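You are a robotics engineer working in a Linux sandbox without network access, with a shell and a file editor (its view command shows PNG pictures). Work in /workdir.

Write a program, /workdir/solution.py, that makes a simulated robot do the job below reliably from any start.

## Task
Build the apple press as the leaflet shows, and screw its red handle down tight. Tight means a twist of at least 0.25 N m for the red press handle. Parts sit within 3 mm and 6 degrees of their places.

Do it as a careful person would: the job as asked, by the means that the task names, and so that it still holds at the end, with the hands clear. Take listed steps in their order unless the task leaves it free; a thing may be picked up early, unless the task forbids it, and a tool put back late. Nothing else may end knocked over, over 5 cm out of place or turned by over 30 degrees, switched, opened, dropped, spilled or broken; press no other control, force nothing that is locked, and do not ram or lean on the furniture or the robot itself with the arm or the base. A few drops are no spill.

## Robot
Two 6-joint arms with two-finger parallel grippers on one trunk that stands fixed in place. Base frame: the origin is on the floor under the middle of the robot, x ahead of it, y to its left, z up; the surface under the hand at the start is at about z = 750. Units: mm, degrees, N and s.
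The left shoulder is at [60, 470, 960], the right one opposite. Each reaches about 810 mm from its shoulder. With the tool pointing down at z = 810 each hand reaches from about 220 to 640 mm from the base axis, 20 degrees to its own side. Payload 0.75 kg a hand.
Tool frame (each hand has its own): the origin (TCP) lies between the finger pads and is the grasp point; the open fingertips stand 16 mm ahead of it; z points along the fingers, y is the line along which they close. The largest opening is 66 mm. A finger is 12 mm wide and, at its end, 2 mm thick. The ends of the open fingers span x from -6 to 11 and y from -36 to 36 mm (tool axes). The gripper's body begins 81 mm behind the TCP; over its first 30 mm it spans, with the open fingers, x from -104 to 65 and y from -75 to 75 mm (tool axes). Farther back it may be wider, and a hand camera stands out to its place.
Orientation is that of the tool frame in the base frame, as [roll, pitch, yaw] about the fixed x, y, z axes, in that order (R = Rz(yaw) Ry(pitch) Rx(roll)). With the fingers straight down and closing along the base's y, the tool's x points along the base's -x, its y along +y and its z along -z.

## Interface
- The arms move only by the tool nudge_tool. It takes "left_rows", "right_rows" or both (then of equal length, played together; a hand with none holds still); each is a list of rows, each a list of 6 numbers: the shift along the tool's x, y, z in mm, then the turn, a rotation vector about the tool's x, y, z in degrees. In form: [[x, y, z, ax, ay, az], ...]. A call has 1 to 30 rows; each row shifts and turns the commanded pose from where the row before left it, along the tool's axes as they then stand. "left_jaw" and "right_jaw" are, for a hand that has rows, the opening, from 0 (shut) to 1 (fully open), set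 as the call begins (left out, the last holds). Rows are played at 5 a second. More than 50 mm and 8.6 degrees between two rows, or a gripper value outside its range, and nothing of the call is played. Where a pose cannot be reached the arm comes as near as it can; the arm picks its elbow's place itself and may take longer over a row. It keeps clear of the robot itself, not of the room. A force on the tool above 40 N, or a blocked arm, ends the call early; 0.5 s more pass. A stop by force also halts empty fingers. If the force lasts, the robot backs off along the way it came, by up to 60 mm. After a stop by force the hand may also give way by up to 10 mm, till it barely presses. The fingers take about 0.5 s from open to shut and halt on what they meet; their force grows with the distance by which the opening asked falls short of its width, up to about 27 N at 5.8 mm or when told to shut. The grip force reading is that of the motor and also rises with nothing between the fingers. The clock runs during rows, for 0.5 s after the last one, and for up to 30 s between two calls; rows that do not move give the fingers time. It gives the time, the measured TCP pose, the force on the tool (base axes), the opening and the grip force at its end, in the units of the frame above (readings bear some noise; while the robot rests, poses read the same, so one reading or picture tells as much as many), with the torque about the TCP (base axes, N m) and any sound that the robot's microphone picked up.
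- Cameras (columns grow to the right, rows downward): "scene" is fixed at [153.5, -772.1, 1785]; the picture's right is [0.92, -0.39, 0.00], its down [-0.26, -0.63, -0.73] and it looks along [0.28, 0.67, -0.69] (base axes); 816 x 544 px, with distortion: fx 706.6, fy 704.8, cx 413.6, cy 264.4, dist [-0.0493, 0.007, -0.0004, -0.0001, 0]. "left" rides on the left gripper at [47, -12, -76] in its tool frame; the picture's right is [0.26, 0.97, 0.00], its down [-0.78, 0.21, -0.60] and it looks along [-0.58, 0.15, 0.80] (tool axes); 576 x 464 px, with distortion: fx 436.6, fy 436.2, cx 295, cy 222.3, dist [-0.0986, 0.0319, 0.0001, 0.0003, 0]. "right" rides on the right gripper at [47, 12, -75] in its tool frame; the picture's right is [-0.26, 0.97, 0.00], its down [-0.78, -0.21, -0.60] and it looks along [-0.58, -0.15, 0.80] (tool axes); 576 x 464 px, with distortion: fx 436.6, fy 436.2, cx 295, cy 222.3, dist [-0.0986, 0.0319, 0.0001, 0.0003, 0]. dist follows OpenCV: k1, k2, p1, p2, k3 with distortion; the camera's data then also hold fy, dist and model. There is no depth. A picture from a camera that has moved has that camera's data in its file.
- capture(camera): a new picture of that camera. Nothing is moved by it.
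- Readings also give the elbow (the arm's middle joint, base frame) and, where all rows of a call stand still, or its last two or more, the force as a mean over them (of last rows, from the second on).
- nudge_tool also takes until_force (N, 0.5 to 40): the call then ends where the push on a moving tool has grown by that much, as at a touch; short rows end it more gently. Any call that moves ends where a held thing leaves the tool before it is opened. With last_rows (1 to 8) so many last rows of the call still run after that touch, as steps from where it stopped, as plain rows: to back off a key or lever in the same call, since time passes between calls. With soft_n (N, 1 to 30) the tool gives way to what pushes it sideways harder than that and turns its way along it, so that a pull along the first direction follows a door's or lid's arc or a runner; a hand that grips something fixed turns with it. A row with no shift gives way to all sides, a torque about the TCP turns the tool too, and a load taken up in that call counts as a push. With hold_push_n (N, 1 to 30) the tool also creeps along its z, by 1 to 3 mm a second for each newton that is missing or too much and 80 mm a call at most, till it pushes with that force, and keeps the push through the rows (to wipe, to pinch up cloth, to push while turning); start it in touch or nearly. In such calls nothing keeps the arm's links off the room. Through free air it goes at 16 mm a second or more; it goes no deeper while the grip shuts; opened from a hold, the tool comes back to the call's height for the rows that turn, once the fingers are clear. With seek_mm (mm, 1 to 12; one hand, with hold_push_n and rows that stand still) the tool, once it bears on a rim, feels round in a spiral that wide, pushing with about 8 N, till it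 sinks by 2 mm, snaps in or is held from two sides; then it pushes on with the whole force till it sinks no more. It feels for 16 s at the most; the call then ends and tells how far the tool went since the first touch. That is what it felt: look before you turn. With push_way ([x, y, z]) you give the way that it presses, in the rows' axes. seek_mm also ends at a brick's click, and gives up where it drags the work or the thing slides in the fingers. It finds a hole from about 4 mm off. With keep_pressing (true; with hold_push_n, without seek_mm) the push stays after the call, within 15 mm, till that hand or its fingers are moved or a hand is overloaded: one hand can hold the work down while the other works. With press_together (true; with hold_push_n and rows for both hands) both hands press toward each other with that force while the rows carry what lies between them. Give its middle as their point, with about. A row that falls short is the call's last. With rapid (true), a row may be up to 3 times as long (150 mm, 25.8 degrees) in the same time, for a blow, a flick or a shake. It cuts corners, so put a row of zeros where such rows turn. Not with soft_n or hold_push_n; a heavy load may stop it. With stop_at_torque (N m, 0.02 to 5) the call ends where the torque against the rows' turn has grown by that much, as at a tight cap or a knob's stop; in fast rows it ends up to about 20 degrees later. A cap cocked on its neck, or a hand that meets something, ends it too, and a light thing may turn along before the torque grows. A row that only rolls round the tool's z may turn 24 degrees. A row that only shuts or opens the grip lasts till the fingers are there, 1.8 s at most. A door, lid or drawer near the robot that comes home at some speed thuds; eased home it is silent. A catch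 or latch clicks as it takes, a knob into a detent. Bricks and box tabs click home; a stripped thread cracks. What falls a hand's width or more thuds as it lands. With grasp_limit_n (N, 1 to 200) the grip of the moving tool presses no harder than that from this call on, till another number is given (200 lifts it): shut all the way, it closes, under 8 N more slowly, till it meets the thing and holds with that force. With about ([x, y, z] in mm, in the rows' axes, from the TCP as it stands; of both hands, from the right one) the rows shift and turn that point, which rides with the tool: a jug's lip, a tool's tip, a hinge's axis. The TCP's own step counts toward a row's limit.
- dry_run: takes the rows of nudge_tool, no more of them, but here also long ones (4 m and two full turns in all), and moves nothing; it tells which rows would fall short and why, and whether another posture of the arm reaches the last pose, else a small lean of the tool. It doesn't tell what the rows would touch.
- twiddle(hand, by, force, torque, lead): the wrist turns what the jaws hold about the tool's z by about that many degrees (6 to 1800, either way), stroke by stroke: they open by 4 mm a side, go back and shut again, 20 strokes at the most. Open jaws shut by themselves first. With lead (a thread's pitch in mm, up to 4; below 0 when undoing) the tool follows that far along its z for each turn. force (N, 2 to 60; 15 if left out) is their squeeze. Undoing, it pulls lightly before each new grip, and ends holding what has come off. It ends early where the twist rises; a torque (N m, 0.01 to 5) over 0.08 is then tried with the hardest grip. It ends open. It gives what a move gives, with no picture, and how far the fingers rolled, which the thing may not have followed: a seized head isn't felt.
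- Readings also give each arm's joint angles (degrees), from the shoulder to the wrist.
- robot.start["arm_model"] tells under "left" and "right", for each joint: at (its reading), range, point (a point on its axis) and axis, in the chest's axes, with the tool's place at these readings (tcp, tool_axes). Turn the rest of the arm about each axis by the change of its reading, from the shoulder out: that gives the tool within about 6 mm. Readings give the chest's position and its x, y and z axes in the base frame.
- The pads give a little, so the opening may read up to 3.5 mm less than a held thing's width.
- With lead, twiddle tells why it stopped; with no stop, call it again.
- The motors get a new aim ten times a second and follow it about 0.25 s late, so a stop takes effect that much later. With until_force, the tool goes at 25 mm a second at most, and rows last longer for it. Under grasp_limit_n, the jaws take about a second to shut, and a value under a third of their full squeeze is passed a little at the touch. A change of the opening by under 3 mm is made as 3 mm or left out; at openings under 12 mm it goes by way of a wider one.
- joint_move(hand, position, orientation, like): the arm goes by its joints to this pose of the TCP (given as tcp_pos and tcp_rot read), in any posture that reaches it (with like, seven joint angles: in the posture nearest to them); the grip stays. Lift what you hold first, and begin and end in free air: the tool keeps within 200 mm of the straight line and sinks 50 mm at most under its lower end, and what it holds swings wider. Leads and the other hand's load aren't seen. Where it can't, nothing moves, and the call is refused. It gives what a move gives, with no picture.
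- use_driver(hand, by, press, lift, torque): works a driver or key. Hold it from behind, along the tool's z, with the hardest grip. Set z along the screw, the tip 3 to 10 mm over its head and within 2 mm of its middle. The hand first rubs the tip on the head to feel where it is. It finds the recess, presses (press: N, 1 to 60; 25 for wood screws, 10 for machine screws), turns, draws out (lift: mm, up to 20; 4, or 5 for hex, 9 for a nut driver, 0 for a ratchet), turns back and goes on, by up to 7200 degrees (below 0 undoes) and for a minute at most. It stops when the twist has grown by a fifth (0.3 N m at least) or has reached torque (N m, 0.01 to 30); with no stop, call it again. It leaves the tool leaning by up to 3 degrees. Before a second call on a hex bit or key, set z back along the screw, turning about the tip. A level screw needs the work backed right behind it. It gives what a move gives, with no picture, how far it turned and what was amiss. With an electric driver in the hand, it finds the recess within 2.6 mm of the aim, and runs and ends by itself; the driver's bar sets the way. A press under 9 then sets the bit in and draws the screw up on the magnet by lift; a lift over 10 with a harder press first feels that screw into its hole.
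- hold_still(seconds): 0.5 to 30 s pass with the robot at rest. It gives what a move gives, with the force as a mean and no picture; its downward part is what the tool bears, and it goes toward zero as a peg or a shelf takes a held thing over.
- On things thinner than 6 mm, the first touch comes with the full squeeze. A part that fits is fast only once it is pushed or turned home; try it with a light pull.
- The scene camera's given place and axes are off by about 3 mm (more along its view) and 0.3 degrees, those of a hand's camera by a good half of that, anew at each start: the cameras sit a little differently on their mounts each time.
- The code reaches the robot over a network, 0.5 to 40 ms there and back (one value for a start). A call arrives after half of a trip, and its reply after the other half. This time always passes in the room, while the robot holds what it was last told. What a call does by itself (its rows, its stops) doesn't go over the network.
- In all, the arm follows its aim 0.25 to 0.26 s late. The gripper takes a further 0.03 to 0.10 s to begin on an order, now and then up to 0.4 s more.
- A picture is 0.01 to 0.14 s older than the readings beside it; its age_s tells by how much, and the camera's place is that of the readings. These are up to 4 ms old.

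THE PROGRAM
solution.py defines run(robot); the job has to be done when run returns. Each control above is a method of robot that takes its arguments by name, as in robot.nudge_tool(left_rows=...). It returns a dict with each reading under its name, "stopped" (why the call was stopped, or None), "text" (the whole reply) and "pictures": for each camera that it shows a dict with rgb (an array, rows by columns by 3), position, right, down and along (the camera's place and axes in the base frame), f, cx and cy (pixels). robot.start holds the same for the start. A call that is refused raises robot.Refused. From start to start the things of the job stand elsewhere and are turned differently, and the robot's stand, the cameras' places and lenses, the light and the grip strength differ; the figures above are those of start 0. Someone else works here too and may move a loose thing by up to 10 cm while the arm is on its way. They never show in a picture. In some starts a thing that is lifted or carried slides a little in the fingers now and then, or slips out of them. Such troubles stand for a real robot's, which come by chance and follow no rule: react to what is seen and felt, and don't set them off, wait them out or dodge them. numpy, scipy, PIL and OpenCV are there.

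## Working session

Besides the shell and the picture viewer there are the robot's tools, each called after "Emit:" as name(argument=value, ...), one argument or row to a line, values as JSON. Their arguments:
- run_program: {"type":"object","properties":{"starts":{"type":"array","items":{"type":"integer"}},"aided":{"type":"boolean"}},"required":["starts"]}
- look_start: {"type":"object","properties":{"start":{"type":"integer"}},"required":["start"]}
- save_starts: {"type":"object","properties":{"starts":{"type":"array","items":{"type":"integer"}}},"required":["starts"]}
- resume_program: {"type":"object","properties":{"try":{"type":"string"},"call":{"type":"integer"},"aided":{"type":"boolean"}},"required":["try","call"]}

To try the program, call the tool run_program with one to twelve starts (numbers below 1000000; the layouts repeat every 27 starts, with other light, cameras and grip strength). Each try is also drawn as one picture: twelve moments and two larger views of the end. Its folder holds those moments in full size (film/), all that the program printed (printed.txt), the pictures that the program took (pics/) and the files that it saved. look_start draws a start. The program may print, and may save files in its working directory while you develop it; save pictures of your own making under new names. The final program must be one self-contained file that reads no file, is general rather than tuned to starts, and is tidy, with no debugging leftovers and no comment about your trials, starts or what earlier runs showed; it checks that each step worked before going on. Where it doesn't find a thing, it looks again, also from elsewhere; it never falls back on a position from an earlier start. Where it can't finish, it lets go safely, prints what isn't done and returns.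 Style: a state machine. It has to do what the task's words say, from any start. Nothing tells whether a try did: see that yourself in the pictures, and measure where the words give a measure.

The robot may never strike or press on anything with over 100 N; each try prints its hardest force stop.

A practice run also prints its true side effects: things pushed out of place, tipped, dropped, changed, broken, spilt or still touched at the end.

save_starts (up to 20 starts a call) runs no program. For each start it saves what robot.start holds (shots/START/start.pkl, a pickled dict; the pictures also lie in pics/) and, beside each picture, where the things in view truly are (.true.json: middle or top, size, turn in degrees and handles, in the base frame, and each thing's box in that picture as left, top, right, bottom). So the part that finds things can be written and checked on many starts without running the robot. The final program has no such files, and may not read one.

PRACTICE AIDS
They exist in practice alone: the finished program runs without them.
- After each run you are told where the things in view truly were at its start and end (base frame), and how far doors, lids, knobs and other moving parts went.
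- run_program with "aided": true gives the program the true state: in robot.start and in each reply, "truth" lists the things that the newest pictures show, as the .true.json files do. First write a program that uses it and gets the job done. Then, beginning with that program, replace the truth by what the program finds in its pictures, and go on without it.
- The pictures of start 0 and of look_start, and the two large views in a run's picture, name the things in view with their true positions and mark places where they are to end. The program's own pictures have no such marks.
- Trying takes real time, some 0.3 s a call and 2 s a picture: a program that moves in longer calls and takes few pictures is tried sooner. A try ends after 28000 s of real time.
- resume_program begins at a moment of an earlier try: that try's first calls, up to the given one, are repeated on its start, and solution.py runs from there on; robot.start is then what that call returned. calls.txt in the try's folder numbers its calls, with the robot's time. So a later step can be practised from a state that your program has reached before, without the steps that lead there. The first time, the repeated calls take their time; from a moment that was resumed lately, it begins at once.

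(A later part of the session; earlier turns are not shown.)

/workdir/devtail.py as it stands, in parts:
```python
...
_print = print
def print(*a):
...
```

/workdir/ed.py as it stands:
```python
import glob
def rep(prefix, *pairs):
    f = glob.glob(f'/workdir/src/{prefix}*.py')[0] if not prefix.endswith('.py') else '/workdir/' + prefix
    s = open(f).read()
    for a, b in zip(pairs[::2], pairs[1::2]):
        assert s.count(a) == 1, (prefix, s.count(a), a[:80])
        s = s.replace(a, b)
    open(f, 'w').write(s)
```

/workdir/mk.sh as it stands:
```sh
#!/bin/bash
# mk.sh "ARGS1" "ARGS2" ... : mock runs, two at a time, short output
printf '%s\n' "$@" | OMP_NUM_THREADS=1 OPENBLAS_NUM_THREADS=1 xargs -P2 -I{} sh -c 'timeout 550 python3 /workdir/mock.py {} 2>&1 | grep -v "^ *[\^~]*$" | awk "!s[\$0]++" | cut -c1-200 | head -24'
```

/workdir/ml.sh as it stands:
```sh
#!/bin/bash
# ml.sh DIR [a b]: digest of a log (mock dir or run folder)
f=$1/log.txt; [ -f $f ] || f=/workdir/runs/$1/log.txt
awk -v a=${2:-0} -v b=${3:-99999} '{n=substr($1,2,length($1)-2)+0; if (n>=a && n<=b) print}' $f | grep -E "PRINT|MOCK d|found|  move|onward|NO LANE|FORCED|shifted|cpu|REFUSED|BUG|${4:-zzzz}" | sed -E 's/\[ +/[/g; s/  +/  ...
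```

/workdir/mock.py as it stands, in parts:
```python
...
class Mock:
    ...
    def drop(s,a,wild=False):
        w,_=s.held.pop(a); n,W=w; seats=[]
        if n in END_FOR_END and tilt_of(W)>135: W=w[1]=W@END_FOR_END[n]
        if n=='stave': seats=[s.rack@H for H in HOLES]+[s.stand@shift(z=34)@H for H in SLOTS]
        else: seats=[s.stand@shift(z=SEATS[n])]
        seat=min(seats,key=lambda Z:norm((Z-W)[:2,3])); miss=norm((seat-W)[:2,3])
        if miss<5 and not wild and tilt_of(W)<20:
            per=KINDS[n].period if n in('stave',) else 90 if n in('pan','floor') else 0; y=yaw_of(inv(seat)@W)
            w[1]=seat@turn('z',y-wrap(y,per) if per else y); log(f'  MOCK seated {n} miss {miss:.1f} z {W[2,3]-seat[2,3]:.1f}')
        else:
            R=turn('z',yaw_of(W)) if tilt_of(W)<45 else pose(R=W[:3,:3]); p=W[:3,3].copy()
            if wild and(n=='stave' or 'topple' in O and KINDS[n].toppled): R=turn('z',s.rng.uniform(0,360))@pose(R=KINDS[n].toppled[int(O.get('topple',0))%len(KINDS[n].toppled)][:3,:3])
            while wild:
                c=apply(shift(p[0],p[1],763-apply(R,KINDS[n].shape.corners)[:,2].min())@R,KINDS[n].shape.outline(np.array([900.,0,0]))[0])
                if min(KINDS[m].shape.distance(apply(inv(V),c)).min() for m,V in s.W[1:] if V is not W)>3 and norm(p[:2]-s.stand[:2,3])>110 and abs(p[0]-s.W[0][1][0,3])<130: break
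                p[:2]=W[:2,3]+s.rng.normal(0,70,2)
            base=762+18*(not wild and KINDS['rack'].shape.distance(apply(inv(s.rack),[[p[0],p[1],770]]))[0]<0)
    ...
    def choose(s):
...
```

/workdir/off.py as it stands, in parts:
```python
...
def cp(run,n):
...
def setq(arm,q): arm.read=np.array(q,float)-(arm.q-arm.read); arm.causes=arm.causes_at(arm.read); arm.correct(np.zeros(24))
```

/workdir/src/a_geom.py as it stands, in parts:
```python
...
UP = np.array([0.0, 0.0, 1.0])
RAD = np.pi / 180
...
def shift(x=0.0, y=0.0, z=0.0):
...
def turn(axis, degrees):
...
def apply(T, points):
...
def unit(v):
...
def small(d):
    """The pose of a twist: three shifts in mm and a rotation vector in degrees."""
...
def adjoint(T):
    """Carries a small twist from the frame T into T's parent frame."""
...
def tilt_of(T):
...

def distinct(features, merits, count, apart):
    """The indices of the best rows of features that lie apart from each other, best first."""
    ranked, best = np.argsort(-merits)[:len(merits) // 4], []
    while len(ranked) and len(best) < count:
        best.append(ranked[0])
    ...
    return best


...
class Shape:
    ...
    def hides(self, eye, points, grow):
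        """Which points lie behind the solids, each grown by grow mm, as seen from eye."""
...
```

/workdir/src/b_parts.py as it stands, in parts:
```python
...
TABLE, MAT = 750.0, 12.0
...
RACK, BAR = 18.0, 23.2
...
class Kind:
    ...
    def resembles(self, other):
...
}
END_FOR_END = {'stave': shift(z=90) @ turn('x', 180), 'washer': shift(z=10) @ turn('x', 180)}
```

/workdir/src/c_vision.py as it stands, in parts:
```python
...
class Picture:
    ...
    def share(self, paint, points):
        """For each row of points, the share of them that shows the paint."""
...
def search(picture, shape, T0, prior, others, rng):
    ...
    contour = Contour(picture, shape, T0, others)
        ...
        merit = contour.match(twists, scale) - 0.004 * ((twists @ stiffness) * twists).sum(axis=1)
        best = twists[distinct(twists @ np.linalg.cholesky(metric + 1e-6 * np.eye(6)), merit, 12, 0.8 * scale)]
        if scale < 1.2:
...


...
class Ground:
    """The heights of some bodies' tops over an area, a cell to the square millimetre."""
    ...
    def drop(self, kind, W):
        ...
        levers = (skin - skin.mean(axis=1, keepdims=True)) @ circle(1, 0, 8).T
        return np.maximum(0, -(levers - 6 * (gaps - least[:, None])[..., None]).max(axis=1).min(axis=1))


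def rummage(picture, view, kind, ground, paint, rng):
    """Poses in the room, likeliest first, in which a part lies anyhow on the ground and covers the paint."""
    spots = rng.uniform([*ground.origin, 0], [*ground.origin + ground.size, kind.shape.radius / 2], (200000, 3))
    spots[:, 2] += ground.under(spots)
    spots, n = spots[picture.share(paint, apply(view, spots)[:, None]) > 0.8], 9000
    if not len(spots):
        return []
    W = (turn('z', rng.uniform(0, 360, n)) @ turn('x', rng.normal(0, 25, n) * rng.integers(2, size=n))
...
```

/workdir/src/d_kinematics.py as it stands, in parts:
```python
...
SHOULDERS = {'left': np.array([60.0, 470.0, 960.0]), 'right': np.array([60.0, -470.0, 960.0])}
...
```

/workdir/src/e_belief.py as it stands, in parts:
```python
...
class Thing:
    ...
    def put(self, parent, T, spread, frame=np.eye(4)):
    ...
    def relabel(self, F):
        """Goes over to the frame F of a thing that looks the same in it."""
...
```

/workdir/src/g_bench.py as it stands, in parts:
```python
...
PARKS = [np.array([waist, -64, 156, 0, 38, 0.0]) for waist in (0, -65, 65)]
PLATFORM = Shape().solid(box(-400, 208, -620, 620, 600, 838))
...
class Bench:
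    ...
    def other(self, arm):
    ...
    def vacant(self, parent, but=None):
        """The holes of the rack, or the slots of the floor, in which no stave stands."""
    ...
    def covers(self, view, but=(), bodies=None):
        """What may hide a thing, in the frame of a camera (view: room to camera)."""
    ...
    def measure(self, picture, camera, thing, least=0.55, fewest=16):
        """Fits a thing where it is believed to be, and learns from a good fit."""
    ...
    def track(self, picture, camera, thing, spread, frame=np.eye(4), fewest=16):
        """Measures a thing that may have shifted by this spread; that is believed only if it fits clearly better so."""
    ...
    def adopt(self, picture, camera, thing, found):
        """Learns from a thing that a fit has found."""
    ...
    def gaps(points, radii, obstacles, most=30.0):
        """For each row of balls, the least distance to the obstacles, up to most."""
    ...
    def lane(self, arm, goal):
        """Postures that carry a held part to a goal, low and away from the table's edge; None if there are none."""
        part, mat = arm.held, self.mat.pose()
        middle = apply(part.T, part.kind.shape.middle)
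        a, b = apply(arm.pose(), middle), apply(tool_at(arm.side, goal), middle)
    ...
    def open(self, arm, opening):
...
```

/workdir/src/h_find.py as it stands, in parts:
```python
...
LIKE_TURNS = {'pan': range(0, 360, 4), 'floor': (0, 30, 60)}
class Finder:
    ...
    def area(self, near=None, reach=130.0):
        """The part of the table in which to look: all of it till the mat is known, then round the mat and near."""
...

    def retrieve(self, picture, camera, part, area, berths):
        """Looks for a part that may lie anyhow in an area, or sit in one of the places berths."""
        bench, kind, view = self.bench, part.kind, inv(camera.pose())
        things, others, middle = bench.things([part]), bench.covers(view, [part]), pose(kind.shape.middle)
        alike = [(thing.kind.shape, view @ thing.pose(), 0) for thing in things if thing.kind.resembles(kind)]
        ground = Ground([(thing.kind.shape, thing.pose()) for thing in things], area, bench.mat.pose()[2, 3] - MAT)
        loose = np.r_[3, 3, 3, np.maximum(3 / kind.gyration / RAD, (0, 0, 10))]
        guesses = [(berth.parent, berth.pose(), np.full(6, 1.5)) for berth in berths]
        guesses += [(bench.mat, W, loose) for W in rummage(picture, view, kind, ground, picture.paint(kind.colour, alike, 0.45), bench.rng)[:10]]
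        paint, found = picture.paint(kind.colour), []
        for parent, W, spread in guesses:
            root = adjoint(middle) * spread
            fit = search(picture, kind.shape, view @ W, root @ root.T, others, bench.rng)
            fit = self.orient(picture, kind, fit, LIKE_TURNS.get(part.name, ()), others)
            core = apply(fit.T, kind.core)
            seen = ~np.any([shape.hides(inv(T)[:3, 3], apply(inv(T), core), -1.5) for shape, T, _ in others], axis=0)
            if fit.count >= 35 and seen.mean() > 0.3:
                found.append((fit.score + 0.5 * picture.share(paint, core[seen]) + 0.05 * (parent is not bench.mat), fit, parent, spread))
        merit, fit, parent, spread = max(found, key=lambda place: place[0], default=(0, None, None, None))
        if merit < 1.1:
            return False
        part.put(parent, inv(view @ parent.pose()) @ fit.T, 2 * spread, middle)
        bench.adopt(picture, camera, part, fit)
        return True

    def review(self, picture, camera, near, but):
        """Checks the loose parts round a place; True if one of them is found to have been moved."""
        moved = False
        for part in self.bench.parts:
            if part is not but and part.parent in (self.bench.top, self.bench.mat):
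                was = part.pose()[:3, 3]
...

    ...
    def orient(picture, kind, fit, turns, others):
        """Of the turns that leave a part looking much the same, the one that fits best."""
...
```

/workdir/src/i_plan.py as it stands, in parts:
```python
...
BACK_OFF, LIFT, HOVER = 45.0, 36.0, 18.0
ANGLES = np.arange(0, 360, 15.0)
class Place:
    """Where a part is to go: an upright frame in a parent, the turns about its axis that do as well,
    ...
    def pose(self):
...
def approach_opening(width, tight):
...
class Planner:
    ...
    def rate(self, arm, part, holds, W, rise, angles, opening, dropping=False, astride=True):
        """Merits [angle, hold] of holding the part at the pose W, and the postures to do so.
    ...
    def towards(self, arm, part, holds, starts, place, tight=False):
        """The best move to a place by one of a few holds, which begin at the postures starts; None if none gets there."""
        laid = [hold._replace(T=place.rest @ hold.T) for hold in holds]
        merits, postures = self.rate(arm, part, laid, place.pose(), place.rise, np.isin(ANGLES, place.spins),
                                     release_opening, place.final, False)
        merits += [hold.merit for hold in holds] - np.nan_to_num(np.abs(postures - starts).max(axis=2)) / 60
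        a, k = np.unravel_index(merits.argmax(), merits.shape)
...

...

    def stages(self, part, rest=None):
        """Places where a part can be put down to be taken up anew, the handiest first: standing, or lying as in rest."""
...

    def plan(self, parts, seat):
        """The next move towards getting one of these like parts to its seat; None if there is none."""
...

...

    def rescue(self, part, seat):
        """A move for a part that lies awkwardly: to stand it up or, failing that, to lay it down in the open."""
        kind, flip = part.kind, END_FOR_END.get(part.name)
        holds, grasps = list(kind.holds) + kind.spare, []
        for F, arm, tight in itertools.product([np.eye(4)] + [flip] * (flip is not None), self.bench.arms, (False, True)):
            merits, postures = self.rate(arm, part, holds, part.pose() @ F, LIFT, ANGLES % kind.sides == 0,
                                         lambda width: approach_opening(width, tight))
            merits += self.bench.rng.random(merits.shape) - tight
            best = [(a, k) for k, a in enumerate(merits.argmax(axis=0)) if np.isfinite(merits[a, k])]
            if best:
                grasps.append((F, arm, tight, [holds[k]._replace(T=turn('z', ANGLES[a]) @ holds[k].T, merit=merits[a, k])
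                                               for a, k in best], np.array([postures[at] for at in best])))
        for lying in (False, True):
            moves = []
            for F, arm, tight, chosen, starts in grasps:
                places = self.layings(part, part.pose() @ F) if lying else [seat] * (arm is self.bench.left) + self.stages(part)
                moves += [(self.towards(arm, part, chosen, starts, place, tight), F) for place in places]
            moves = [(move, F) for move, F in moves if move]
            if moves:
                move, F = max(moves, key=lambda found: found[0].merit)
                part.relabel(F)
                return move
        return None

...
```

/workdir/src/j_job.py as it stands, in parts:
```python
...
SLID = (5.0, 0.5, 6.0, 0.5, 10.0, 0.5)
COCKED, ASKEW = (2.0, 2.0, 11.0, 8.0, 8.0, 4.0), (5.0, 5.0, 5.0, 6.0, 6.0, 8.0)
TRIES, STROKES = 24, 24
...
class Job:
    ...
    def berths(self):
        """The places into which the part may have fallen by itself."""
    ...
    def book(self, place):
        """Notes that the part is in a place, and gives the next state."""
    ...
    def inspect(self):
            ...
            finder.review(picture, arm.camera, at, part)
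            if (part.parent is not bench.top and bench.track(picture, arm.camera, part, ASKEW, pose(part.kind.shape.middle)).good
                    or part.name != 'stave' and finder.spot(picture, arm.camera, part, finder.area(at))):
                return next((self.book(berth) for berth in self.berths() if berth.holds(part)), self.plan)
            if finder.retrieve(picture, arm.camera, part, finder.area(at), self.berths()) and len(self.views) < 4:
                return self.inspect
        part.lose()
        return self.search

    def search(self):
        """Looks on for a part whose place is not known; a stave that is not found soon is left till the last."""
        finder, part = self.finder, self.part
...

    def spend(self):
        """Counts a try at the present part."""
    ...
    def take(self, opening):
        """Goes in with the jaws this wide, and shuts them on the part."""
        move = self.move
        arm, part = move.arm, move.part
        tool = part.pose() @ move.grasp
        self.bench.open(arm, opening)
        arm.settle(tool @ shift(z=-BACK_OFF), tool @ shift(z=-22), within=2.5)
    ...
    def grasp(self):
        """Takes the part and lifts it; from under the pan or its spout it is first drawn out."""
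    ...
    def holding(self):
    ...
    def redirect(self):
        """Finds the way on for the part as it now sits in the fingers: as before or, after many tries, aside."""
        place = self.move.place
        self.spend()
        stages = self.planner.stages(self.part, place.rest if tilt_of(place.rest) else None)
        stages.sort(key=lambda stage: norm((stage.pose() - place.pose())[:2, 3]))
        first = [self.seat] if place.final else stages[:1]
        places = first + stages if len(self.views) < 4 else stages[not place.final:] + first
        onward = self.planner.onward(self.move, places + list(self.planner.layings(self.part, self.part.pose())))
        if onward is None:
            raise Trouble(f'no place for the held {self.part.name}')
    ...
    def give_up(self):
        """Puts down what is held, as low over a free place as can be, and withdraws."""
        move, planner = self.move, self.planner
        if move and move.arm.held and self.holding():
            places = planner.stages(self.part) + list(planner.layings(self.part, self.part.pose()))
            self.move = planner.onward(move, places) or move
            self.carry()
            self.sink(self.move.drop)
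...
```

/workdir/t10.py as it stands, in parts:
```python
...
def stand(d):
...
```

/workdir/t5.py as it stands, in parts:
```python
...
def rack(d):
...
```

```bash
cd /workdir && awk '/^\[22[4-9]\]|^\[23[0-2]\]/' /tmp/mock_13/log.txt | sed -E 's/\[ +/[/g; s/  +/ /g; s/\. / /g' | cut -c1-140 | head -24; grep "^\[217\].*move" /tmp/mock_13/log.txt; ./ml.sh /tmp/mock_12 | grep -E "throw|PRINT|cpu|move" | head -30
```

```text
[224] jaws r 0.0 -> 19.0
[225] glide r miss [-0.9 0.6 -0.1] [-0 0 0.1] F [0 0 0] w19.0
[225] == carry seated 11 t 259.5
[225] follow r stave n16 from [371 -91 836.] to [330 -112 855.] zmax 902 xmin 330
[226] == post seated 11 t 266.0
[227] swing l [-78 24 95 -82 -22 -56.] miss [0 -0 -0 -0 -0 0.] w66.0
[228] swing l [-78 32 98 -59 -25 -80.] miss [-0 -0 0 0 0 -0.] w66.0
[228] == align seated 11 t 270.0
[230] see l rack n303 s0.99 u0 d258 OK off [-0 0 0.2 -0 -0 0 ] sd [0.6 0.4 0.7 0.2 0.3 0.2]
[230] see l stave n126 s0.89 u0 d208 OK off [0.3 -0 -0.1 -0.1 -0.2 0 ] sd [2.8 0.9 1.8 0.8 2.5 3.1]
[231] BUG Traceback (most recent call last):
[231] PRINT align: [-39.816034071577576, 0.07413084910356815, -4.50755495367207, -0.21771503284807014, -11.647996926454711, 1.72682344958566
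[231] == recover seated 11 t 270.5
[231] == persist seated 11 t 270.5
[232] jaws r 0.0 -> 19.0
[232] == redirect seated 11 t 271.4
[232] onward final False rest 0 to [313 -112 762.]
[232] == carry seated 11 t 271.4
[232] NO LANE
[217]   move right stave at [393. -43. 784.] w20 lean 50 merit -2.4 final False rest 0 to [ 313. -112.  762.] [ 45.  28. 116. -80. -14.  64.] [ 40.  57.  59.  31. 104.  37.]
[4] cpu 18
[36] cpu 11
[39] MOCK d throw [458 -220 771] tilt 91
[45] move right stave at [502 -232 771] w20 lean 50 merit -1.0 final False rest 0 to [313 -109 761] [47 28 127 70 -
[69] move left stave at [313 -108 762] w8 lean 22 merit 6.5 final True rest 0 to [528 206 796] [-63 50 55 -12 56 -1
[101] MOCK d throw [438 -85 777] tilt 76
[108] move right stave at [424 -126 766] w20 lean 74 merit 0.4 final False rest 90 to [303 134 762] [45 52 59 2 73 
[108] cpu 5
[143] move left stave at [312 173 766] w20 lean 90 merit 5.6 final False rest 90 to [302 134 762] [-58 33 99 -1 47 
[143] cpu 17
[164] move left stave at [313 180 767] w20 lean 90 merit 5.3 final False rest 90 to [302 134 762] [-54 29 106 -0 45
[164] cpu 19
[185] move left stave at [288 93 767] w20 lean 90 merit 5.2 final False rest 90 to [301 134 762] [-52 28 108 -0 45 
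[185] cpu 21
[207] move left stave at [287 94 766] w20 lean 90 merit 3.1 final False rest 90 to [300 135 762] [-52 28 109 -1 43 
[207] cpu 21
[226] move left stave at [287 94 766] w20 lean 90 merit 3.1 final False rest 90 to [330 120 762] [-54 29 106 -1 45 
[226] cpu 21
[246] move left stave at [317 80 766] w20 lean 90 merit 5.2 final False rest 90 to [329 120 763] [-48 30 103 0 47 -
[246] cpu 14
[273] move left stave at [314 83 767] w20 lean 90 merit 5.2 final False rest 90 to [329 120 762] [-52 34 95 -1 53 5
[273] cpu 14
[293] PRINT plan: too many tries at the stave
[295] MOCK d throw [424 -107 767] tilt 90
[302] move right stave at [393 -140 768] w20 lean 90 merit -0.0 final False rest 90 to [299 91 762] [44 52 61 4 67 
[335] cpu 7
[335] move left stave at [286 136 775] w20 lean 90 merit 6.4 final False rest 90 to [329 121 762] [-56 27 106 -6 38
[335] cpu 21
[339] PRINT approach: the stave is not where it was
[342] move left stave at [308 43 790] w20 lean 90 merit 6.6 final False rest 90 to [329 121 762] [-56 28 103 -5 46 
```

```bash
cd /workdir && cat > /tmp/e5.py <<'EOF'
from ed import rep
s = open('/workdir/src/i_plan.py').read()
a, b = s.index('    def stages(self'), s.index('    def plan(self')
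s = s[:a] + '''    def spots(self, part, margin, rest=np.eye(4)):
        """The places on the mat that leave a part, resting like this, a margin all round."""
        bench = self.bench
        rest = shift(*-apply(rest, part.kind.shape.middle * UP)[:2]) @ rest
        corners = apply(rest, part.kind.shape.corners) * [1, 1, 0]
        corners = corners[ConvexHull(corners[:, :2]).vertices]
        edge = bench.mat.kind.shape.corners.max(axis=0) - 0.6 * corners[:, 1].max() - 3 - margin
        spots = np.array([shift(x, y) for x in np.arange(-edge[0], edge[0], 15) for y in np.arange(-edge[1], edge[1], 15)])
        others = [(thing.kind.shape, thing.pose()) for thing in bench.things([part, bench.mat])] + [(PLATFORM, np.eye(4))]
        points = np.vstack([corners * share + z * UP for share in (1, 0.5) for z in (6, 42)])
        free = np.array([bench.gaps(apply(bench.mat.pose() @ spots @ turn('z', spin), points), np.zeros(len(points)), others, margin + 1)
                         for spin in (ANGLES if np.ptp(norm(corners, axis=1)) > 5 else [0])]) > margin
        free = np.broadcast_to(free, (len(ANGLES), len(spots))).T
        return [Place(bench.mat, T, ANGLES[spins], [5.0], rest=rest) for T, spins in zip(spots, free) if spins.mean() > 0.45]

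    @staticmethod
    def apart(places, cost, gap, count):
        """The cheapest of these places that lie a gap from each other."""
        at = np.array([place.pose()[:3, 3] for place in places]).reshape(-1, 3)
        return [places[k] for k in distinct(at, -np.array([cost(point) for point in at]), count, gap, len(at))]

    def stages(self, part):
        """Places where a part can be stood to be taken up anew, the handiest for both hands first."""
        bench = self.bench
        if part.name == 'stave':
            places = [Place(bench.rack, T, (0, 180), [RACK + 4]) for T in bench.vacant(bench.rack, part)]
        else:
            places = self.spots(part, 12)
        if part in (bench.hoop, bench.piston):
            places += [Place(bench.rack, shift(0, y, RACK), ANGLES, [5.0]) for y in (67.5, 22.5, -22.5)]
        places = [place for place in places if place.parent is bench.mat or self.free(part, place)]
        return self.apart(places, lambda point: max(norm(point - at) for at in SHOULDERS.values()), 40, 6)

    def free(self, part, place):
        """Whether no loose thing lies in a part's way down to a place."""
        loose = [(other.kind.shape, other.pose()) for other in self.bench.parts
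                 if other is not part and other.T is not None and not other.seated]
        skin = apply(place.pose() @ np.array([shift(z=z) for z in (0, 8, 20, 40)]) @ place.rest, part.kind.skin)
        return self.bench.gaps(skin, np.zeros(len(part.kind.skin)), loose).min() > 2

    def layings(self, arm, part):
        """Places where a part can be laid down so that this arm can then take it in a hold that stands it up."""
        kind = part.kind
        for rest in kind.toppled:
            for place in self.apart(self.spots(part, 20, rest), lambda point: abs(norm(point - SHOULDERS[arm.side]) - 480), 70, 7):
                holds = [hold._replace(T=place.rest @ turn('z', a) @ hold.T) for hold in list(kind.holds) + kind.spare
                         for a in range(0, 360, max(kind.sides, 90)) if hold.T[2, 2] < -0.42]
                merits = self.rate(arm, part, [hold for hold in holds if hold.T[2, 2] < -0.5], place.pose(), LIFT,
                                   np.isin(ANGLES, place.spins), lambda width: width + 20, astride=False)[0]
                spins = ANGLES[merits.max(axis=1) > 2.5]
                for a in range(0, 360, kind.sides) if len(spins) else ():
                    yield Place(place.parent, place.T, spins, place.gates, rest=place.rest @ turn('z', a))

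''' + s[b:]
a = s.index('    def rescue(self')
s = s[:a] + '''    def rescue(self, part, seat):
        """A move for a part that lies awkwardly: to stand it up or, failing that, to lay it down in the open."""
        bench, kind = self.bench, part.kind
        holds, grasps = list(kind.holds) + kind.spare, []
        for F, arm, tight in itertools.product([np.eye(4)] + END_FOR_END.get(part.name, []), bench.arms, (False, True)):
            merits, postures = self.rate(arm, part, holds, part.pose() @ F, LIFT, ANGLES % kind.sides == 0,
                                         lambda width: approach_opening(width, tight))
            merits += 0.5 * bench.rng.random(merits.shape) - tight
            best = [(a, k) for k, a in enumerate(merits.argmax(axis=0)) if np.isfinite(merits[a, k])]
            if best:
                grasps.append((F, arm, tight, [holds[k]._replace(T=turn('z', ANGLES[a]) @ holds[k].T, merit=merits[a, k])
                                               for a, k in best], np.array([postures[at] for at in best])))
        stages = self.stages(part)
        for offer in (lambda arm: [seat] * (arm is bench.left) + stages, lambda arm: list(self.layings(arm, part))):
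            places = {arm: offer(arm) for arm in {grasp[1] for grasp in grasps}}
            moves = [(self.towards(arm, part, chosen, starts, place, tight), F)
                     for F, arm, tight, chosen, starts in grasps for place in places[arm]]
            move, F = max([found for found in moves if found[0]], key=lambda found: found[0].merit, default=(None, None))
            if move:
                part.relabel(F)
                return move
        return None
'''
open('/workdir/src/i_plan.py', 'w').write(s)
rep('i_', '''        laid = [hold._replace(T=place.rest @ hold.T) for hold in holds]
''', '''        laid = [hold._replace(T=place.rest @ hold.T) for hold in holds]
        if min(hold.T[2, 2] for hold in laid) > (-0.7 if tilt_of(place.rest) else 0.1):
            return None
''')
rep('b_', "{'stave': shift(z=90) @ turn('x', 180), 'washer': shift(z=10) @ turn('x', 180)}", "{'stave': [shift(z=90) @ turn('x', 180)], 'washer': [shift(z=10) @ turn('x', 180)]}")
rep('mock.py', "W@END_FOR_END[n]", "W@END_FOR_END[n][0]")
rep('a_', "def distinct(features, merits, count, apart):", "def distinct(features, merits, count, apart, among=800):", "[:len(merits) // 4]", "[:among]")
rep('c_', "merit, 12, 0.8 * scale)]", "merit, 12, 0.8 * scale, 400)]",
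'''        return np.maximum(0, -(levers - 6 * (gaps - least[:, None])[..., None]).max(axis=1).min(axis=1))
''', '''        return np.maximum(0, -(levers - 6 * (gaps - least[:, None])[..., None]).max(axis=1).min(axis=1))

    def level(self, kind, W):
        """The pose near W in which the part stands or lies plainly on something level; None if there is none."""
        ups = np.array([(rest @ turn('z', a))[2, :3] for rest in [np.eye(4)] + kind.toppled for a in range(0, 360, kind.sides)])
        up = W[:3, :3] @ ups[(ups @ W[2, :3]).argmax()]
        middle = apply(W, kind.shape.middle)
        V = (pose(middle) @ small(np.r_[0, 0, 0, unit(np.cross(up, UP)) * np.arccos(min(up[2], 1)) / RAD]) @ pose(-middle) @ W)[None]
        return V[0] if up[2] > 0.9 and self.drop(kind, V)[0] < 1 else None
''')
s = open('/workdir/src/h_find.py').read()
a, b = s.index('    def retrieve(self'), s.index('    def review(self')
s = s[:a] + '''    def retrieve(self, picture, camera, part, area, berths):
        """Looks for a part that may lie anyhow in an area, or sit in one of the places berths."""
        bench, kind, view = self.bench, part.kind, inv(camera.pose())
        things, others = bench.things([part]), bench.covers(view, [part])
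        alike = [(thing.kind.shape, view @ thing.pose(), 0) for thing in things if thing.kind.resembles(kind)]
        ground = Ground([(thing.kind.shape, thing.pose()) for thing in things], area, bench.mat.pose()[2, 3] - MAT)
        guesses = [(berth.pose(), np.full(6, 1.5), np.eye(3), 0.08) for berth in berths]
        for W in rummage(picture, view, kind, ground, picture.paint(kind.colour, alike, 0.45), bench.rng)[:8]:
            guesses.append((W, np.r_[3, 3, 3, np.maximum(3 / kind.gyration / RAD, (0, 0, 10))], np.eye(3), 0.0))
            V = ground.level(kind, W)
            if V is not None:
                guesses.append((V, np.array([5, 5, 0.4, 0.3, 0.3, 8]), V[:3, :3].T, 0.06))
        paint, found = picture.paint(kind.colour), []
        for W, spread, axes, bonus in guesses:
            frame = pose(kind.shape.middle, axes)
            root = adjoint(frame) * spread
            fit = search(picture, kind.shape, view @ W, root @ root.T, others, bench.rng)
            fit = self.orient(picture, kind, fit, LIKE_TURNS.get(part.name, ()), others)
            core = apply(fit.T, kind.core)
            seen = ~np.any([shape.hides(inv(T)[:3, 3], apply(inv(T), core), -1.5) for shape, T, _ in others], axis=0)
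            if fit.count >= 35 and seen.mean() > 0.3:
                found.append((fit.merit + 0.5 * picture.share(paint, core[seen]) + bonus, fit, 1.5 * spread, frame))
        merit, fit, spread, frame = max(found, key=lambda place: place[0], default=(0, None, None, None))
        if merit < 1.12:
            return False
        part.put(bench.mat, inv(view @ bench.mat.pose()) @ fit.T, spread, frame)
        bench.adopt(picture, camera, part, fit)
        return True

''' + s[b:]
open('/workdir/src/h_find.py', 'w').write(s)
rep('g_', "        part, mat = arm.held, self.mat.pose()\n", "        if goal[4] * arm.q[4] < 0:\n            return None\n        part, mat = arm.held, self.mat.pose()\n")
rep('j_', '''        place = self.move.place
        self.spend()
        stages = self.planner.stages(self.part, place.rest if tilt_of(place.rest) else None)
        stages.sort(key=lambda stage: norm((stage.pose() - place.pose())[:2, 3]))
        first = [self.seat] if place.final else stages[:1]
        places = first + stages if len(self.views) < 4 else stages[not place.final:] + first
        onward = self.planner.onward(self.move, places + list(self.planner.layings(self.part, self.part.pose())))
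''', '''        place = self.move.place
        self.spend()
        again = [self.seat if place.final else place] * (len(self.views) < 4 and self.planner.free(self.part, place))
        onward = self.planner.onward(self.move, again) or self.planner.aside(self.move)
''', '''        move, planner = self.move, self.planner
        if move and move.arm.held and self.holding():
            places = planner.stages(self.part) + list(planner.layings(self.part, self.part.pose()))
            self.move = planner.onward(move, places) or move
''', '''        move = self.move
        if move and move.arm.held and self.holding():
            self.move = self.planner.aside(move) or move
''', '''            if (part.parent is not bench.top and bench.track(picture, arm.camera, part, ASKEW, pose(part.kind.shape.middle)).good
''', '''            if (part.parent is not bench.top and bench.measure(picture, arm.camera, part, 0.7).good
''', "COCKED, ASKEW = (2.0, 2.0, 11.0, 8.0, 8.0, 4.0), (5.0, 5.0, 5.0, 6.0, 6.0, 8.0)", "COCKED = (2.0, 2.0, 11.0, 8.0, 8.0, 4.0)",
'''            if finder.retrieve(picture, arm.camera, part, finder.area(at), self.berths()) and len(self.views) < 4:
                return self.inspect
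''', '''            if finder.retrieve(picture, arm.camera, part, finder.area(at), self.berths()):
                return self.inspect if len(self.views) < 2 else self.found
''', '''                return next((self.book(berth) for berth in self.berths() if berth.holds(part)), self.plan)
''', '''                return self.found
''', '''    def search(self):
''', '''    def found(self):
        return next((self.book(berth) for berth in self.berths() if berth.holds(self.part)), self.plan)

    def search(self):
''')
rep('i_', '''    def spots(self, part''', '''    def aside(self, move):
        """How a held part can be put down out of the way."""
        return self.onward(move, itertools.chain(self.stages(move.part), self.layings(move.arm, move.part)))

    def spots(self, part''')
EOF
PYTHONPATH=/workdir python3 /tmp/e5.py; sed -i 's/python3 /python3 -u /; s/timeout 550/timeout 500/; s/cut -c1-200/cut -c1-120/' mk.sh; ./mk.sh "12 skip=6 throw=stave n=9" "13 skip=11 throw=stave n=9"
```

```text
mock 13 {'skip': '11', 'throw': 'stave', 'n': '9', 'quiet': 1}
[51] throw [ -40. -240.   10.] tilt 90  -> ok calls 35 tries 2 true z 34 tilt 0 r 52
[88] throw [ -88. -338.   13.] tilt 85  -> FAILED calls 23 tries 11 true z 10 tilt 85 r 390
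[112] throw [-148.  -96.    4.] tilt 90  -> ok calls 45 tries 2 true z 34 tilt 0 r 52
[159] throw [  60. -152.   26.] tilt 68  -> FAILED calls 31 tries 11 true z 9 tilt 68 r 197
[191] throw [   3. -105.    5.] tilt 90  -> ok calls 65 tries 3 true z 34 tilt 0 r 52
[258] throw [  11. -362.    5.] tilt 90  -> FAILED calls 17 tries 11 true z 5 tilt 90 r 353
[276] throw [-197. -225.   14.] tilt 99  -> FAILED calls 15 tries 11 true z 21 tilt 99 r 331
[292] throw [-181. -121.   16.] tilt 107  -> ok calls 56 tries 3 true z 34 tilt 0 r 52
[350] throw [-208.   67.    4.] tilt 90  -> ok calls 36 tries 2 true z 34 tilt 0 r 52
seated 12 troubles 19 real 354 cpu 349
mock 12 {'skip': '6', 'throw': 'stave', 'n': '9', 'quiet': 1}
[45] throw [ -25. -400.    9.] tilt 91  -> ok calls 59 tries 3 true z 34 tilt 0 r 52
[106] throw [ -45. -265.   15.] tilt 76  -> FAILED calls 14 tries 11 true z 4 tilt 76 r 312
[121] throw [  45. -244.   15.] tilt 104  -> ok calls 68 tries 3 true z 34 tilt 0 r 52
[191] throw [-106. -106.    4.] tilt 90  -> FAILED calls 20 tries 11 true z 4 tilt 90 r 177
[212] throw [   3. -265.   19.] tilt 102  -> ok calls 112 tries 5 true z 34 tilt 0 r 52
[327] throw [  53. -122.   18.] tilt 91  -> FAILED calls 18 tries 11 true z 19 tilt 91 r 176
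[347] throw [   2. -107.   23.] tilt 113  -> ok calls 86 tries 4 true z 34 tilt 0 r 52
[436] throw [  38. -347.   12.] tilt 90  -> FAILED calls 14 tries 11 true z 12 tilt 90 r 384
[451] throw [-24. -92.  44.] tilt 108  -> FAILED calls 17 tries 11 true z 58 tilt 108 r 60
seated 6 troubles 25 real 490 cpu 486
```

```bash
cd /workdir && cat > t30.py <<'EOF'
"""planner coverage for fallen parts: t30.py RUN CP NAME N"""
from off import *
import time
job,b=cp(sys.argv[1],int(sys.argv[2])); name=sys.argv[3]; r=np.random.default_rng(int(sys.argv[5]) if len(sys.argv)>5 else 0)
for a in b.arms: setq(a,PARKS[0])
job.choose(); p=[x for x in b.parts if x.name==name and not x.seated][0]; k=p.kind; S=b.stand.pose()[:3,3]; mat=b.mat.pose()
g=Ground([(t.kind.shape,t.pose()) for t in b.things([p])],np.array([150.,750,-400,700]),mat[2,3]-MAT); ok=0; home=p.pose()[:3,3]
for i in range(int(sys.argv[4])):
    while True:
        A=apply(b.rack.pose(),(0,r.uniform(-120,120),0)) if name=='stave' else home; c=(A+r.uniform(0,.8)*(S-A))[:2]+r.normal(0,45,2)
        rest=([np.eye(4)]+k.toppled)[r.integers(1+len(k.toppled))] if name!='stave' else k.toppled[int(r.random()<.2)]
        W=np.tile(np.eye(4),(300,1,1)); W[1:,:3,:3]=Rotation.from_rotvec(r.normal(0,.3,(299,3))*[1,1,0]).as_matrix()
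        W=shift(*c)@W@turn('z',r.uniform(0,360))@rest@pose(-k.shape.middle); o=g.drop(k,W); z=apply(W,k.shape.middle[None])[:,0,2]; j=(z+o*3-2*(np.arange(300)==0)).argmin()
        if o[j]<6 and z[j]<mat[2,3]+62 and c[0]>mat[0,3]-200: break
    W=W[j]; W[2,3]+=.3; p.put(b.mat,inv(mat)@W,np.full(6,.5)); t=time.time(); m=job.planner.plan([p],job.seat); ok+=bool(m)
    npk=[int(np.isfinite(job.planner.rate(a,p,list(k.holds)+k.spare,W@F,LIFT,ANGLES%k.sides==0,lambda w:w+9)[0]).sum()) for a in b.arms for F in [np.eye(4)]+END_FOR_END.get(name,[])] if not m else ''
    ax=W[:3,2]; _print((apply(W,k.shape.middle)-S).round().astype(int),f'tilt {tilt_of(W):.0f} az {np.degrees(np.arctan2(ax[1],ax[0])):.0f} roll {W[2,1]:.1f}',f'{m.arm.side[0]} w{m.width} L{180-tilt_of(m.grasp):.0f} m{m.merit:.0f} {"seat" if m.place.final else "lay" if tilt_of(m.place.rest) else "stage"}' if m else f'NONE {npk}',f'{time.time()-t:.0f}s')
_print('ok',ok)
EOF
ls runs/023_start66/cp_* | tr '\n' ' ' | sed 's/runs\/023_start66\/cp_//g'; echo; export OMP_NUM_THREADS=1 OPENBLAS_NUM_THREADS=1; f=$(ls runs/023_start66/cp_* | sed -n 8p | sed 's/.*cp_0*//; s/.pkl//'); f2=$(ls runs/023_start76/cp_* | sed -n 13p | sed 's/.*cp_0*//; s/.pkl//'); echo $f $f2; python3 t30.py 023_start66 $f stave 24 > /tmp/a.txt & python3 t30.py 023_start76 $f2 stave 24 1 > /tmp/b.txt; wait; paste /tmp/a.txt /tmp/b.txt | column -t -s$'\t'
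```

```text
0039.pkl 0047.pkl 0087.pkl 0126.pkl 0161.pkl 0205.pkl 0237.pkl 0270.pkl 0306.pkl 0340.pkl 0373.pkl 0419.pkl 0458.pkl 0499.pkl 0560.pkl 0618.pkl 0659.pkl 0731.pkl 0769.pkl 0808.pkl 
270 621Traceback (most recent call last):
  File "/workdir/t30.py", line 17, in <module>
    ax=W[:3,2]; _print((apply(W,k.shape.middle)-S).round().astype(int),f'tilt {tilt_of(W):.0f} az {np.degrees(np.arctan2(ax[1],ax[0])):.0f} roll {W[2,1]:.1f}',f'{m.arm.side[0]} w{m.width} L{180-tilt_of(m.grasp):.0f} m{m.merit:.0f} {"seat" if m.place.final else "lay" if tilt_of(m.place.rest) else "stage"}' if m else f'NONE {npk}',f'{time.time()-t:.0f}s')
                ^^^^^^
NameError: name '_print' is not defined. Did you mean: 'print'?
Traceback (most recent call last):
  File "/workdir/t30.py", line 17, in <module>
    ax=W[:3,2]; _print((apply(W,k.shape.middle)-S).round().astype(int),f'tilt {tilt_of(W):.0f} az {np.degrees(np.arctan2(ax[1],ax[0])):.0f} roll {W[2,1]:.1f}',f'{m.arm.side[0]} w{m.width} L{180-tilt_of(m.grasp):.0f} m{m.merit:.0f} {"seat" if m.place.final else "lay" if tilt_of(m.place.rest) else "stage"}' if m else f'NONE {npk}',f'{time.time()-t:.0f}s')
                ^^^^^^
NameError: name '_print' is not defined. Did you mean: 'print'?
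bash: column: command not found
```

```bash
cd /workdir && sed -i 's/_print/print/g' t30.py; export OMP_NUM_THREADS=1 OPENBLAS_NUM_THREADS=1; python3 t30.py 023_start66 270 stave 24 > /tmp/a.txt & python3 t30.py 023_start76 621 stave 24 1 > /tmp/b.txt; wait; cat /tmp/a.txt /tmp/b.txt | tr -s ' '
```

```text
[ -99 -124 19] tilt 102 az 75 roll 0.3 NONE [0, 2, 0, 0] 33s
[-165 -412 22] tilt 58 az 126 roll 0.8 r w8 L52 m6 stage 4s
[ -74 -113 17] tilt 79 az -16 roll -0.2 NONE [2, 16, 0, 0] 35s
[ 48 -242 23] tilt 104 az -32 roll 1.0 r w8 L58 m4 stage 4s
[ -69 -194 19] tilt 90 az 118 roll -0.5 NONE [0, 0, 0, 0] 3s
[ -65 -110 18] tilt 106 az 136 roll 0.0 NONE [3, 0, 0, 0] 35s
[ -12 -180 16] tilt 102 az 172 roll 0.1 NONE [3, 3, 0, 0] 36s
[-61 -53 48] tilt 109 az 163 roll -0.2 NONE [5, 6, 0, 0] 45s
[-174 -215 25] tilt 90 az 103 roll 0.0 l w20 L58 m-1 stage 6s
[-117 -286 26] tilt 90 az 150 roll -0.1 NONE [0, 0, 0, 0] 5s
[-111 -108 7] tilt 90 az -13 roll 0.0 NONE [4, 11, 0, 0] 47s
[-98 -81 7] tilt 90 az 159 roll 0.0 NONE [17, 2, 0, 0] 45s
[-100 -64 16] tilt 90 az -18 roll 0.0 NONE [2, 17, 0, 0] 47s
[-39 1 62] tilt 90 az 120 roll 1.0 l w8 L74 m5 seat 5s
[-186 -219 25] tilt 90 az 93 roll 0.0 l w20 L58 m0 stage 5s
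[ -85 -121 23] tilt 104 az 158 roll 1.0 l w8 L74 m5 stage 4s
[ -47 -199 23] tilt 111 az 78 roll 0.2 r w20 L42 m6 stage 4s
[-133 -76 11] tilt 90 az 97 roll 0.5 NONE [0, 0, 0, 0] 5s
[-44 -98 38] tilt 67 az 60 roll -0.3 NONE [2, 2, 1, 2] 62s
[-184 -167 25] tilt 90 az -145 roll 0.0 NONE [10, 19, 10, 6] 61s
[-101 -207 33] tilt 92 az -144 roll -0.8 l w8 L74 m4 seat 3s
[ -42 -100 13] tilt 90 az -7 roll 1.0 l w8 L58 m4 stage 3s
[-109 -148 25] tilt 90 az -155 roll 0.0 NONE [5, 9, 5, 1] 51s
[ -6 -125 25] tilt 90 az 124 roll 0.0 NONE [0, 0, 0, 0] 3s
ok 9
[ -19 -122 7] tilt 90 az 20 roll 0.0 r w20 L74 m4 stage 1s
[-129 -119 20] tilt 75 az -121 roll 0.1 r w20 L50 m3 stage 3s
[-92 -60 33] tilt 126 az -107 roll -0.0 l w20 L58 m-1 stage 2s
[ 55 -156 9] tilt 91 az -24 roll -0.1 NONE [0, 0, 0, 0] 2s
[ -50 -357 13] tilt 90 az -77 roll 1.0 r w8 L74 m5 stage 4s
[ -16 -123 7] tilt 90 az -141 roll 0.0 NONE [0, 0, 4, 0] 17s
[-140 -254 30] tilt 90 az 123 roll 1.0 l w8 L50 m6 stage 6s
[-63 -66 36] tilt 132 az -162 roll 0.2 l w20 L90 m-2 seat 2s
[-145 -186 24] tilt 90 az 121 roll 0.0 r w20 L42 m2 stage 4s
[ 42 -124 19] tilt 98 az 69 roll 0.0 r w20 L42 m6 stage 2s
[-128 -166 24] tilt 90 az 104 roll 0.0 r w20 L50 m1 stage 3s
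[ -62 -183 16] tilt 100 az 28 roll 0.2 r w20 L74 m-3 stage 2s
[-120 -143 30] tilt 90 az -37 roll 1.0 l w8 L58 m5 stage 10s
[-106 -109 7] tilt 90 az 10 roll 0.0 NONE [0, 0, 1, 0] 22s
[-197 -242 18] tilt 66 az 32 roll -0.2 r w20 L50 m6 stage 2s
[ -12 -270 23] tilt 68 az 35 roll 0.1 r w20 L74 m5 stage 1s
[ -53 -134 7] tilt 90 az -66 roll 0.0 r w20 L58 m4 stage 3s
[-123 -365 24] tilt 90 az 26 roll 0.0 r w20 L58 m3 stage 3s
[ -69 -159 17] tilt 77 az 176 roll 0.1 r w20 L42 m6 stage 3s
[ -97 -192 32] tilt 87 az -91 roll 0.7 r w8 L42 m3 stage 2s
[-135 -125 28] tilt 109 az 72 roll 0.9 r w8 L50 m6 stage 5s
[ -69 -227 13] tilt 90 az 117 roll 1.0 r w8 L42 m4 stage 3s
[ -34 -183 21] tilt 74 az -72 roll 0.2 r w20 L42 m4 stage 3s
[ -6 -166 25] tilt 90 az 172 roll 0.0 r w20 L74 m5 stage 2s
ok 21
```

```bash
cd /workdir && cat > t31.py <<'EOF'
from off import *
import time
job,b=cp('023_start66',270); 
for a in b.arms: setq(a,PARKS[0])
job.choose(); p=job.part; k=p.kind; S=b.stand.pose()[:3,3]; P=job.planner
print(S.round(),[(t.name,(t.pose()[:2,3]-S[:2]).round()) for t in b.things() if t.name!='stave'], [(b.rack.pose()@T)[:2,3].round()-S[:2].round() for T in b.vacant(b.rack)])
rest=k.toppled[0]; t=time.time(); sp=P.spots(p,20,rest); print(len(sp),time.time()-t)
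for arm in b.arms:
  for place in P.apart(sp, lambda point: abs(norm(point - SHOULDERS[arm.side]) - 480), 70, 7):
    holds=[h._replace(T=place.rest@turn('z',a)@h.T) for h in list(k.holds)+k.spare for a in (0,180) if h.T[2,2]<-0.42]; holds=[h for h in holds if h.T[2,2]<-.5]; t=time.time()
    m=P.rate(arm,p,holds,place.pose(),LIFT,np.isin(ANGLES,place.spins),lambda w:w+20,astride=False)[0]
    print(arm.side,(place.pose()[:2,3]-S[:2]).round(),len(place.spins),len(holds),np.isfinite(m).sum(),np.sort(m.max(1))[::-1][[0,3,7]].round(1),round(time.time()-t,1))
EOF
OMP_NUM_THREADS=1 python3 t31.py
```

```text
[485. 177. 756.] [('mat', array([-47.,  -1.])), ('stand', array([0., 0.])), ('rack', array([-146., -265.])), ('pan', array([ 0., -1.])), ('floor', array([ 0., -1.])), ('hoop', array([ -16., -177.])), ('piston', array([  -6., -366.])), ('washer', array([-159.,  -57.])), ('handle', array([-165.,  192.]))] [array([-174., -242.]), array([-173., -197.]), array([-173., -152.]), array([-118., -152.])]
336 0.05398392677307129
left [-22. 130.] 24 30 148 [1.6 1.5 1.2] 1.8
left [ 10. 294.] 24 30 260 [1.8 1.6 1.5] 1.4
left [ -5. 384.] 24 30 249 [2.3 1.7 1.5] 1.4
left [  9. 219.] 24 30 184 [1.6 1.6 1.5] 1.4
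left [-159.  -94.] 24 30 13 [ 1.1 -inf -inf] 1.4
left [-188.   -4.] 24 30 44 [ 1.8  1.4 -inf] 1.6
left [-66. 190.] 24 30 187 [1.8 1.7 1.4] 1.6
right [ -26. -290.] 24 30 0 [-inf -inf -inf] 1.2
right [  49. -291.] 24 30 15 [ 1.4 -1.6 -inf] 0.9
right [-159.  -94.] 24 30 0 [-inf -inf -inf] 0.9
right [-188.   -4.] 24 30 9 [ 1.1 -inf -inf] 0.5
right [-188.   71.] 24 30 1 [-1.7 -inf -inf] 0.1
right [-127.  116.] 24 30 0 [-inf -inf -inf] 0.0
right [-52. 115.] 24 30 0 [-inf -inf -inf] 0.0
```

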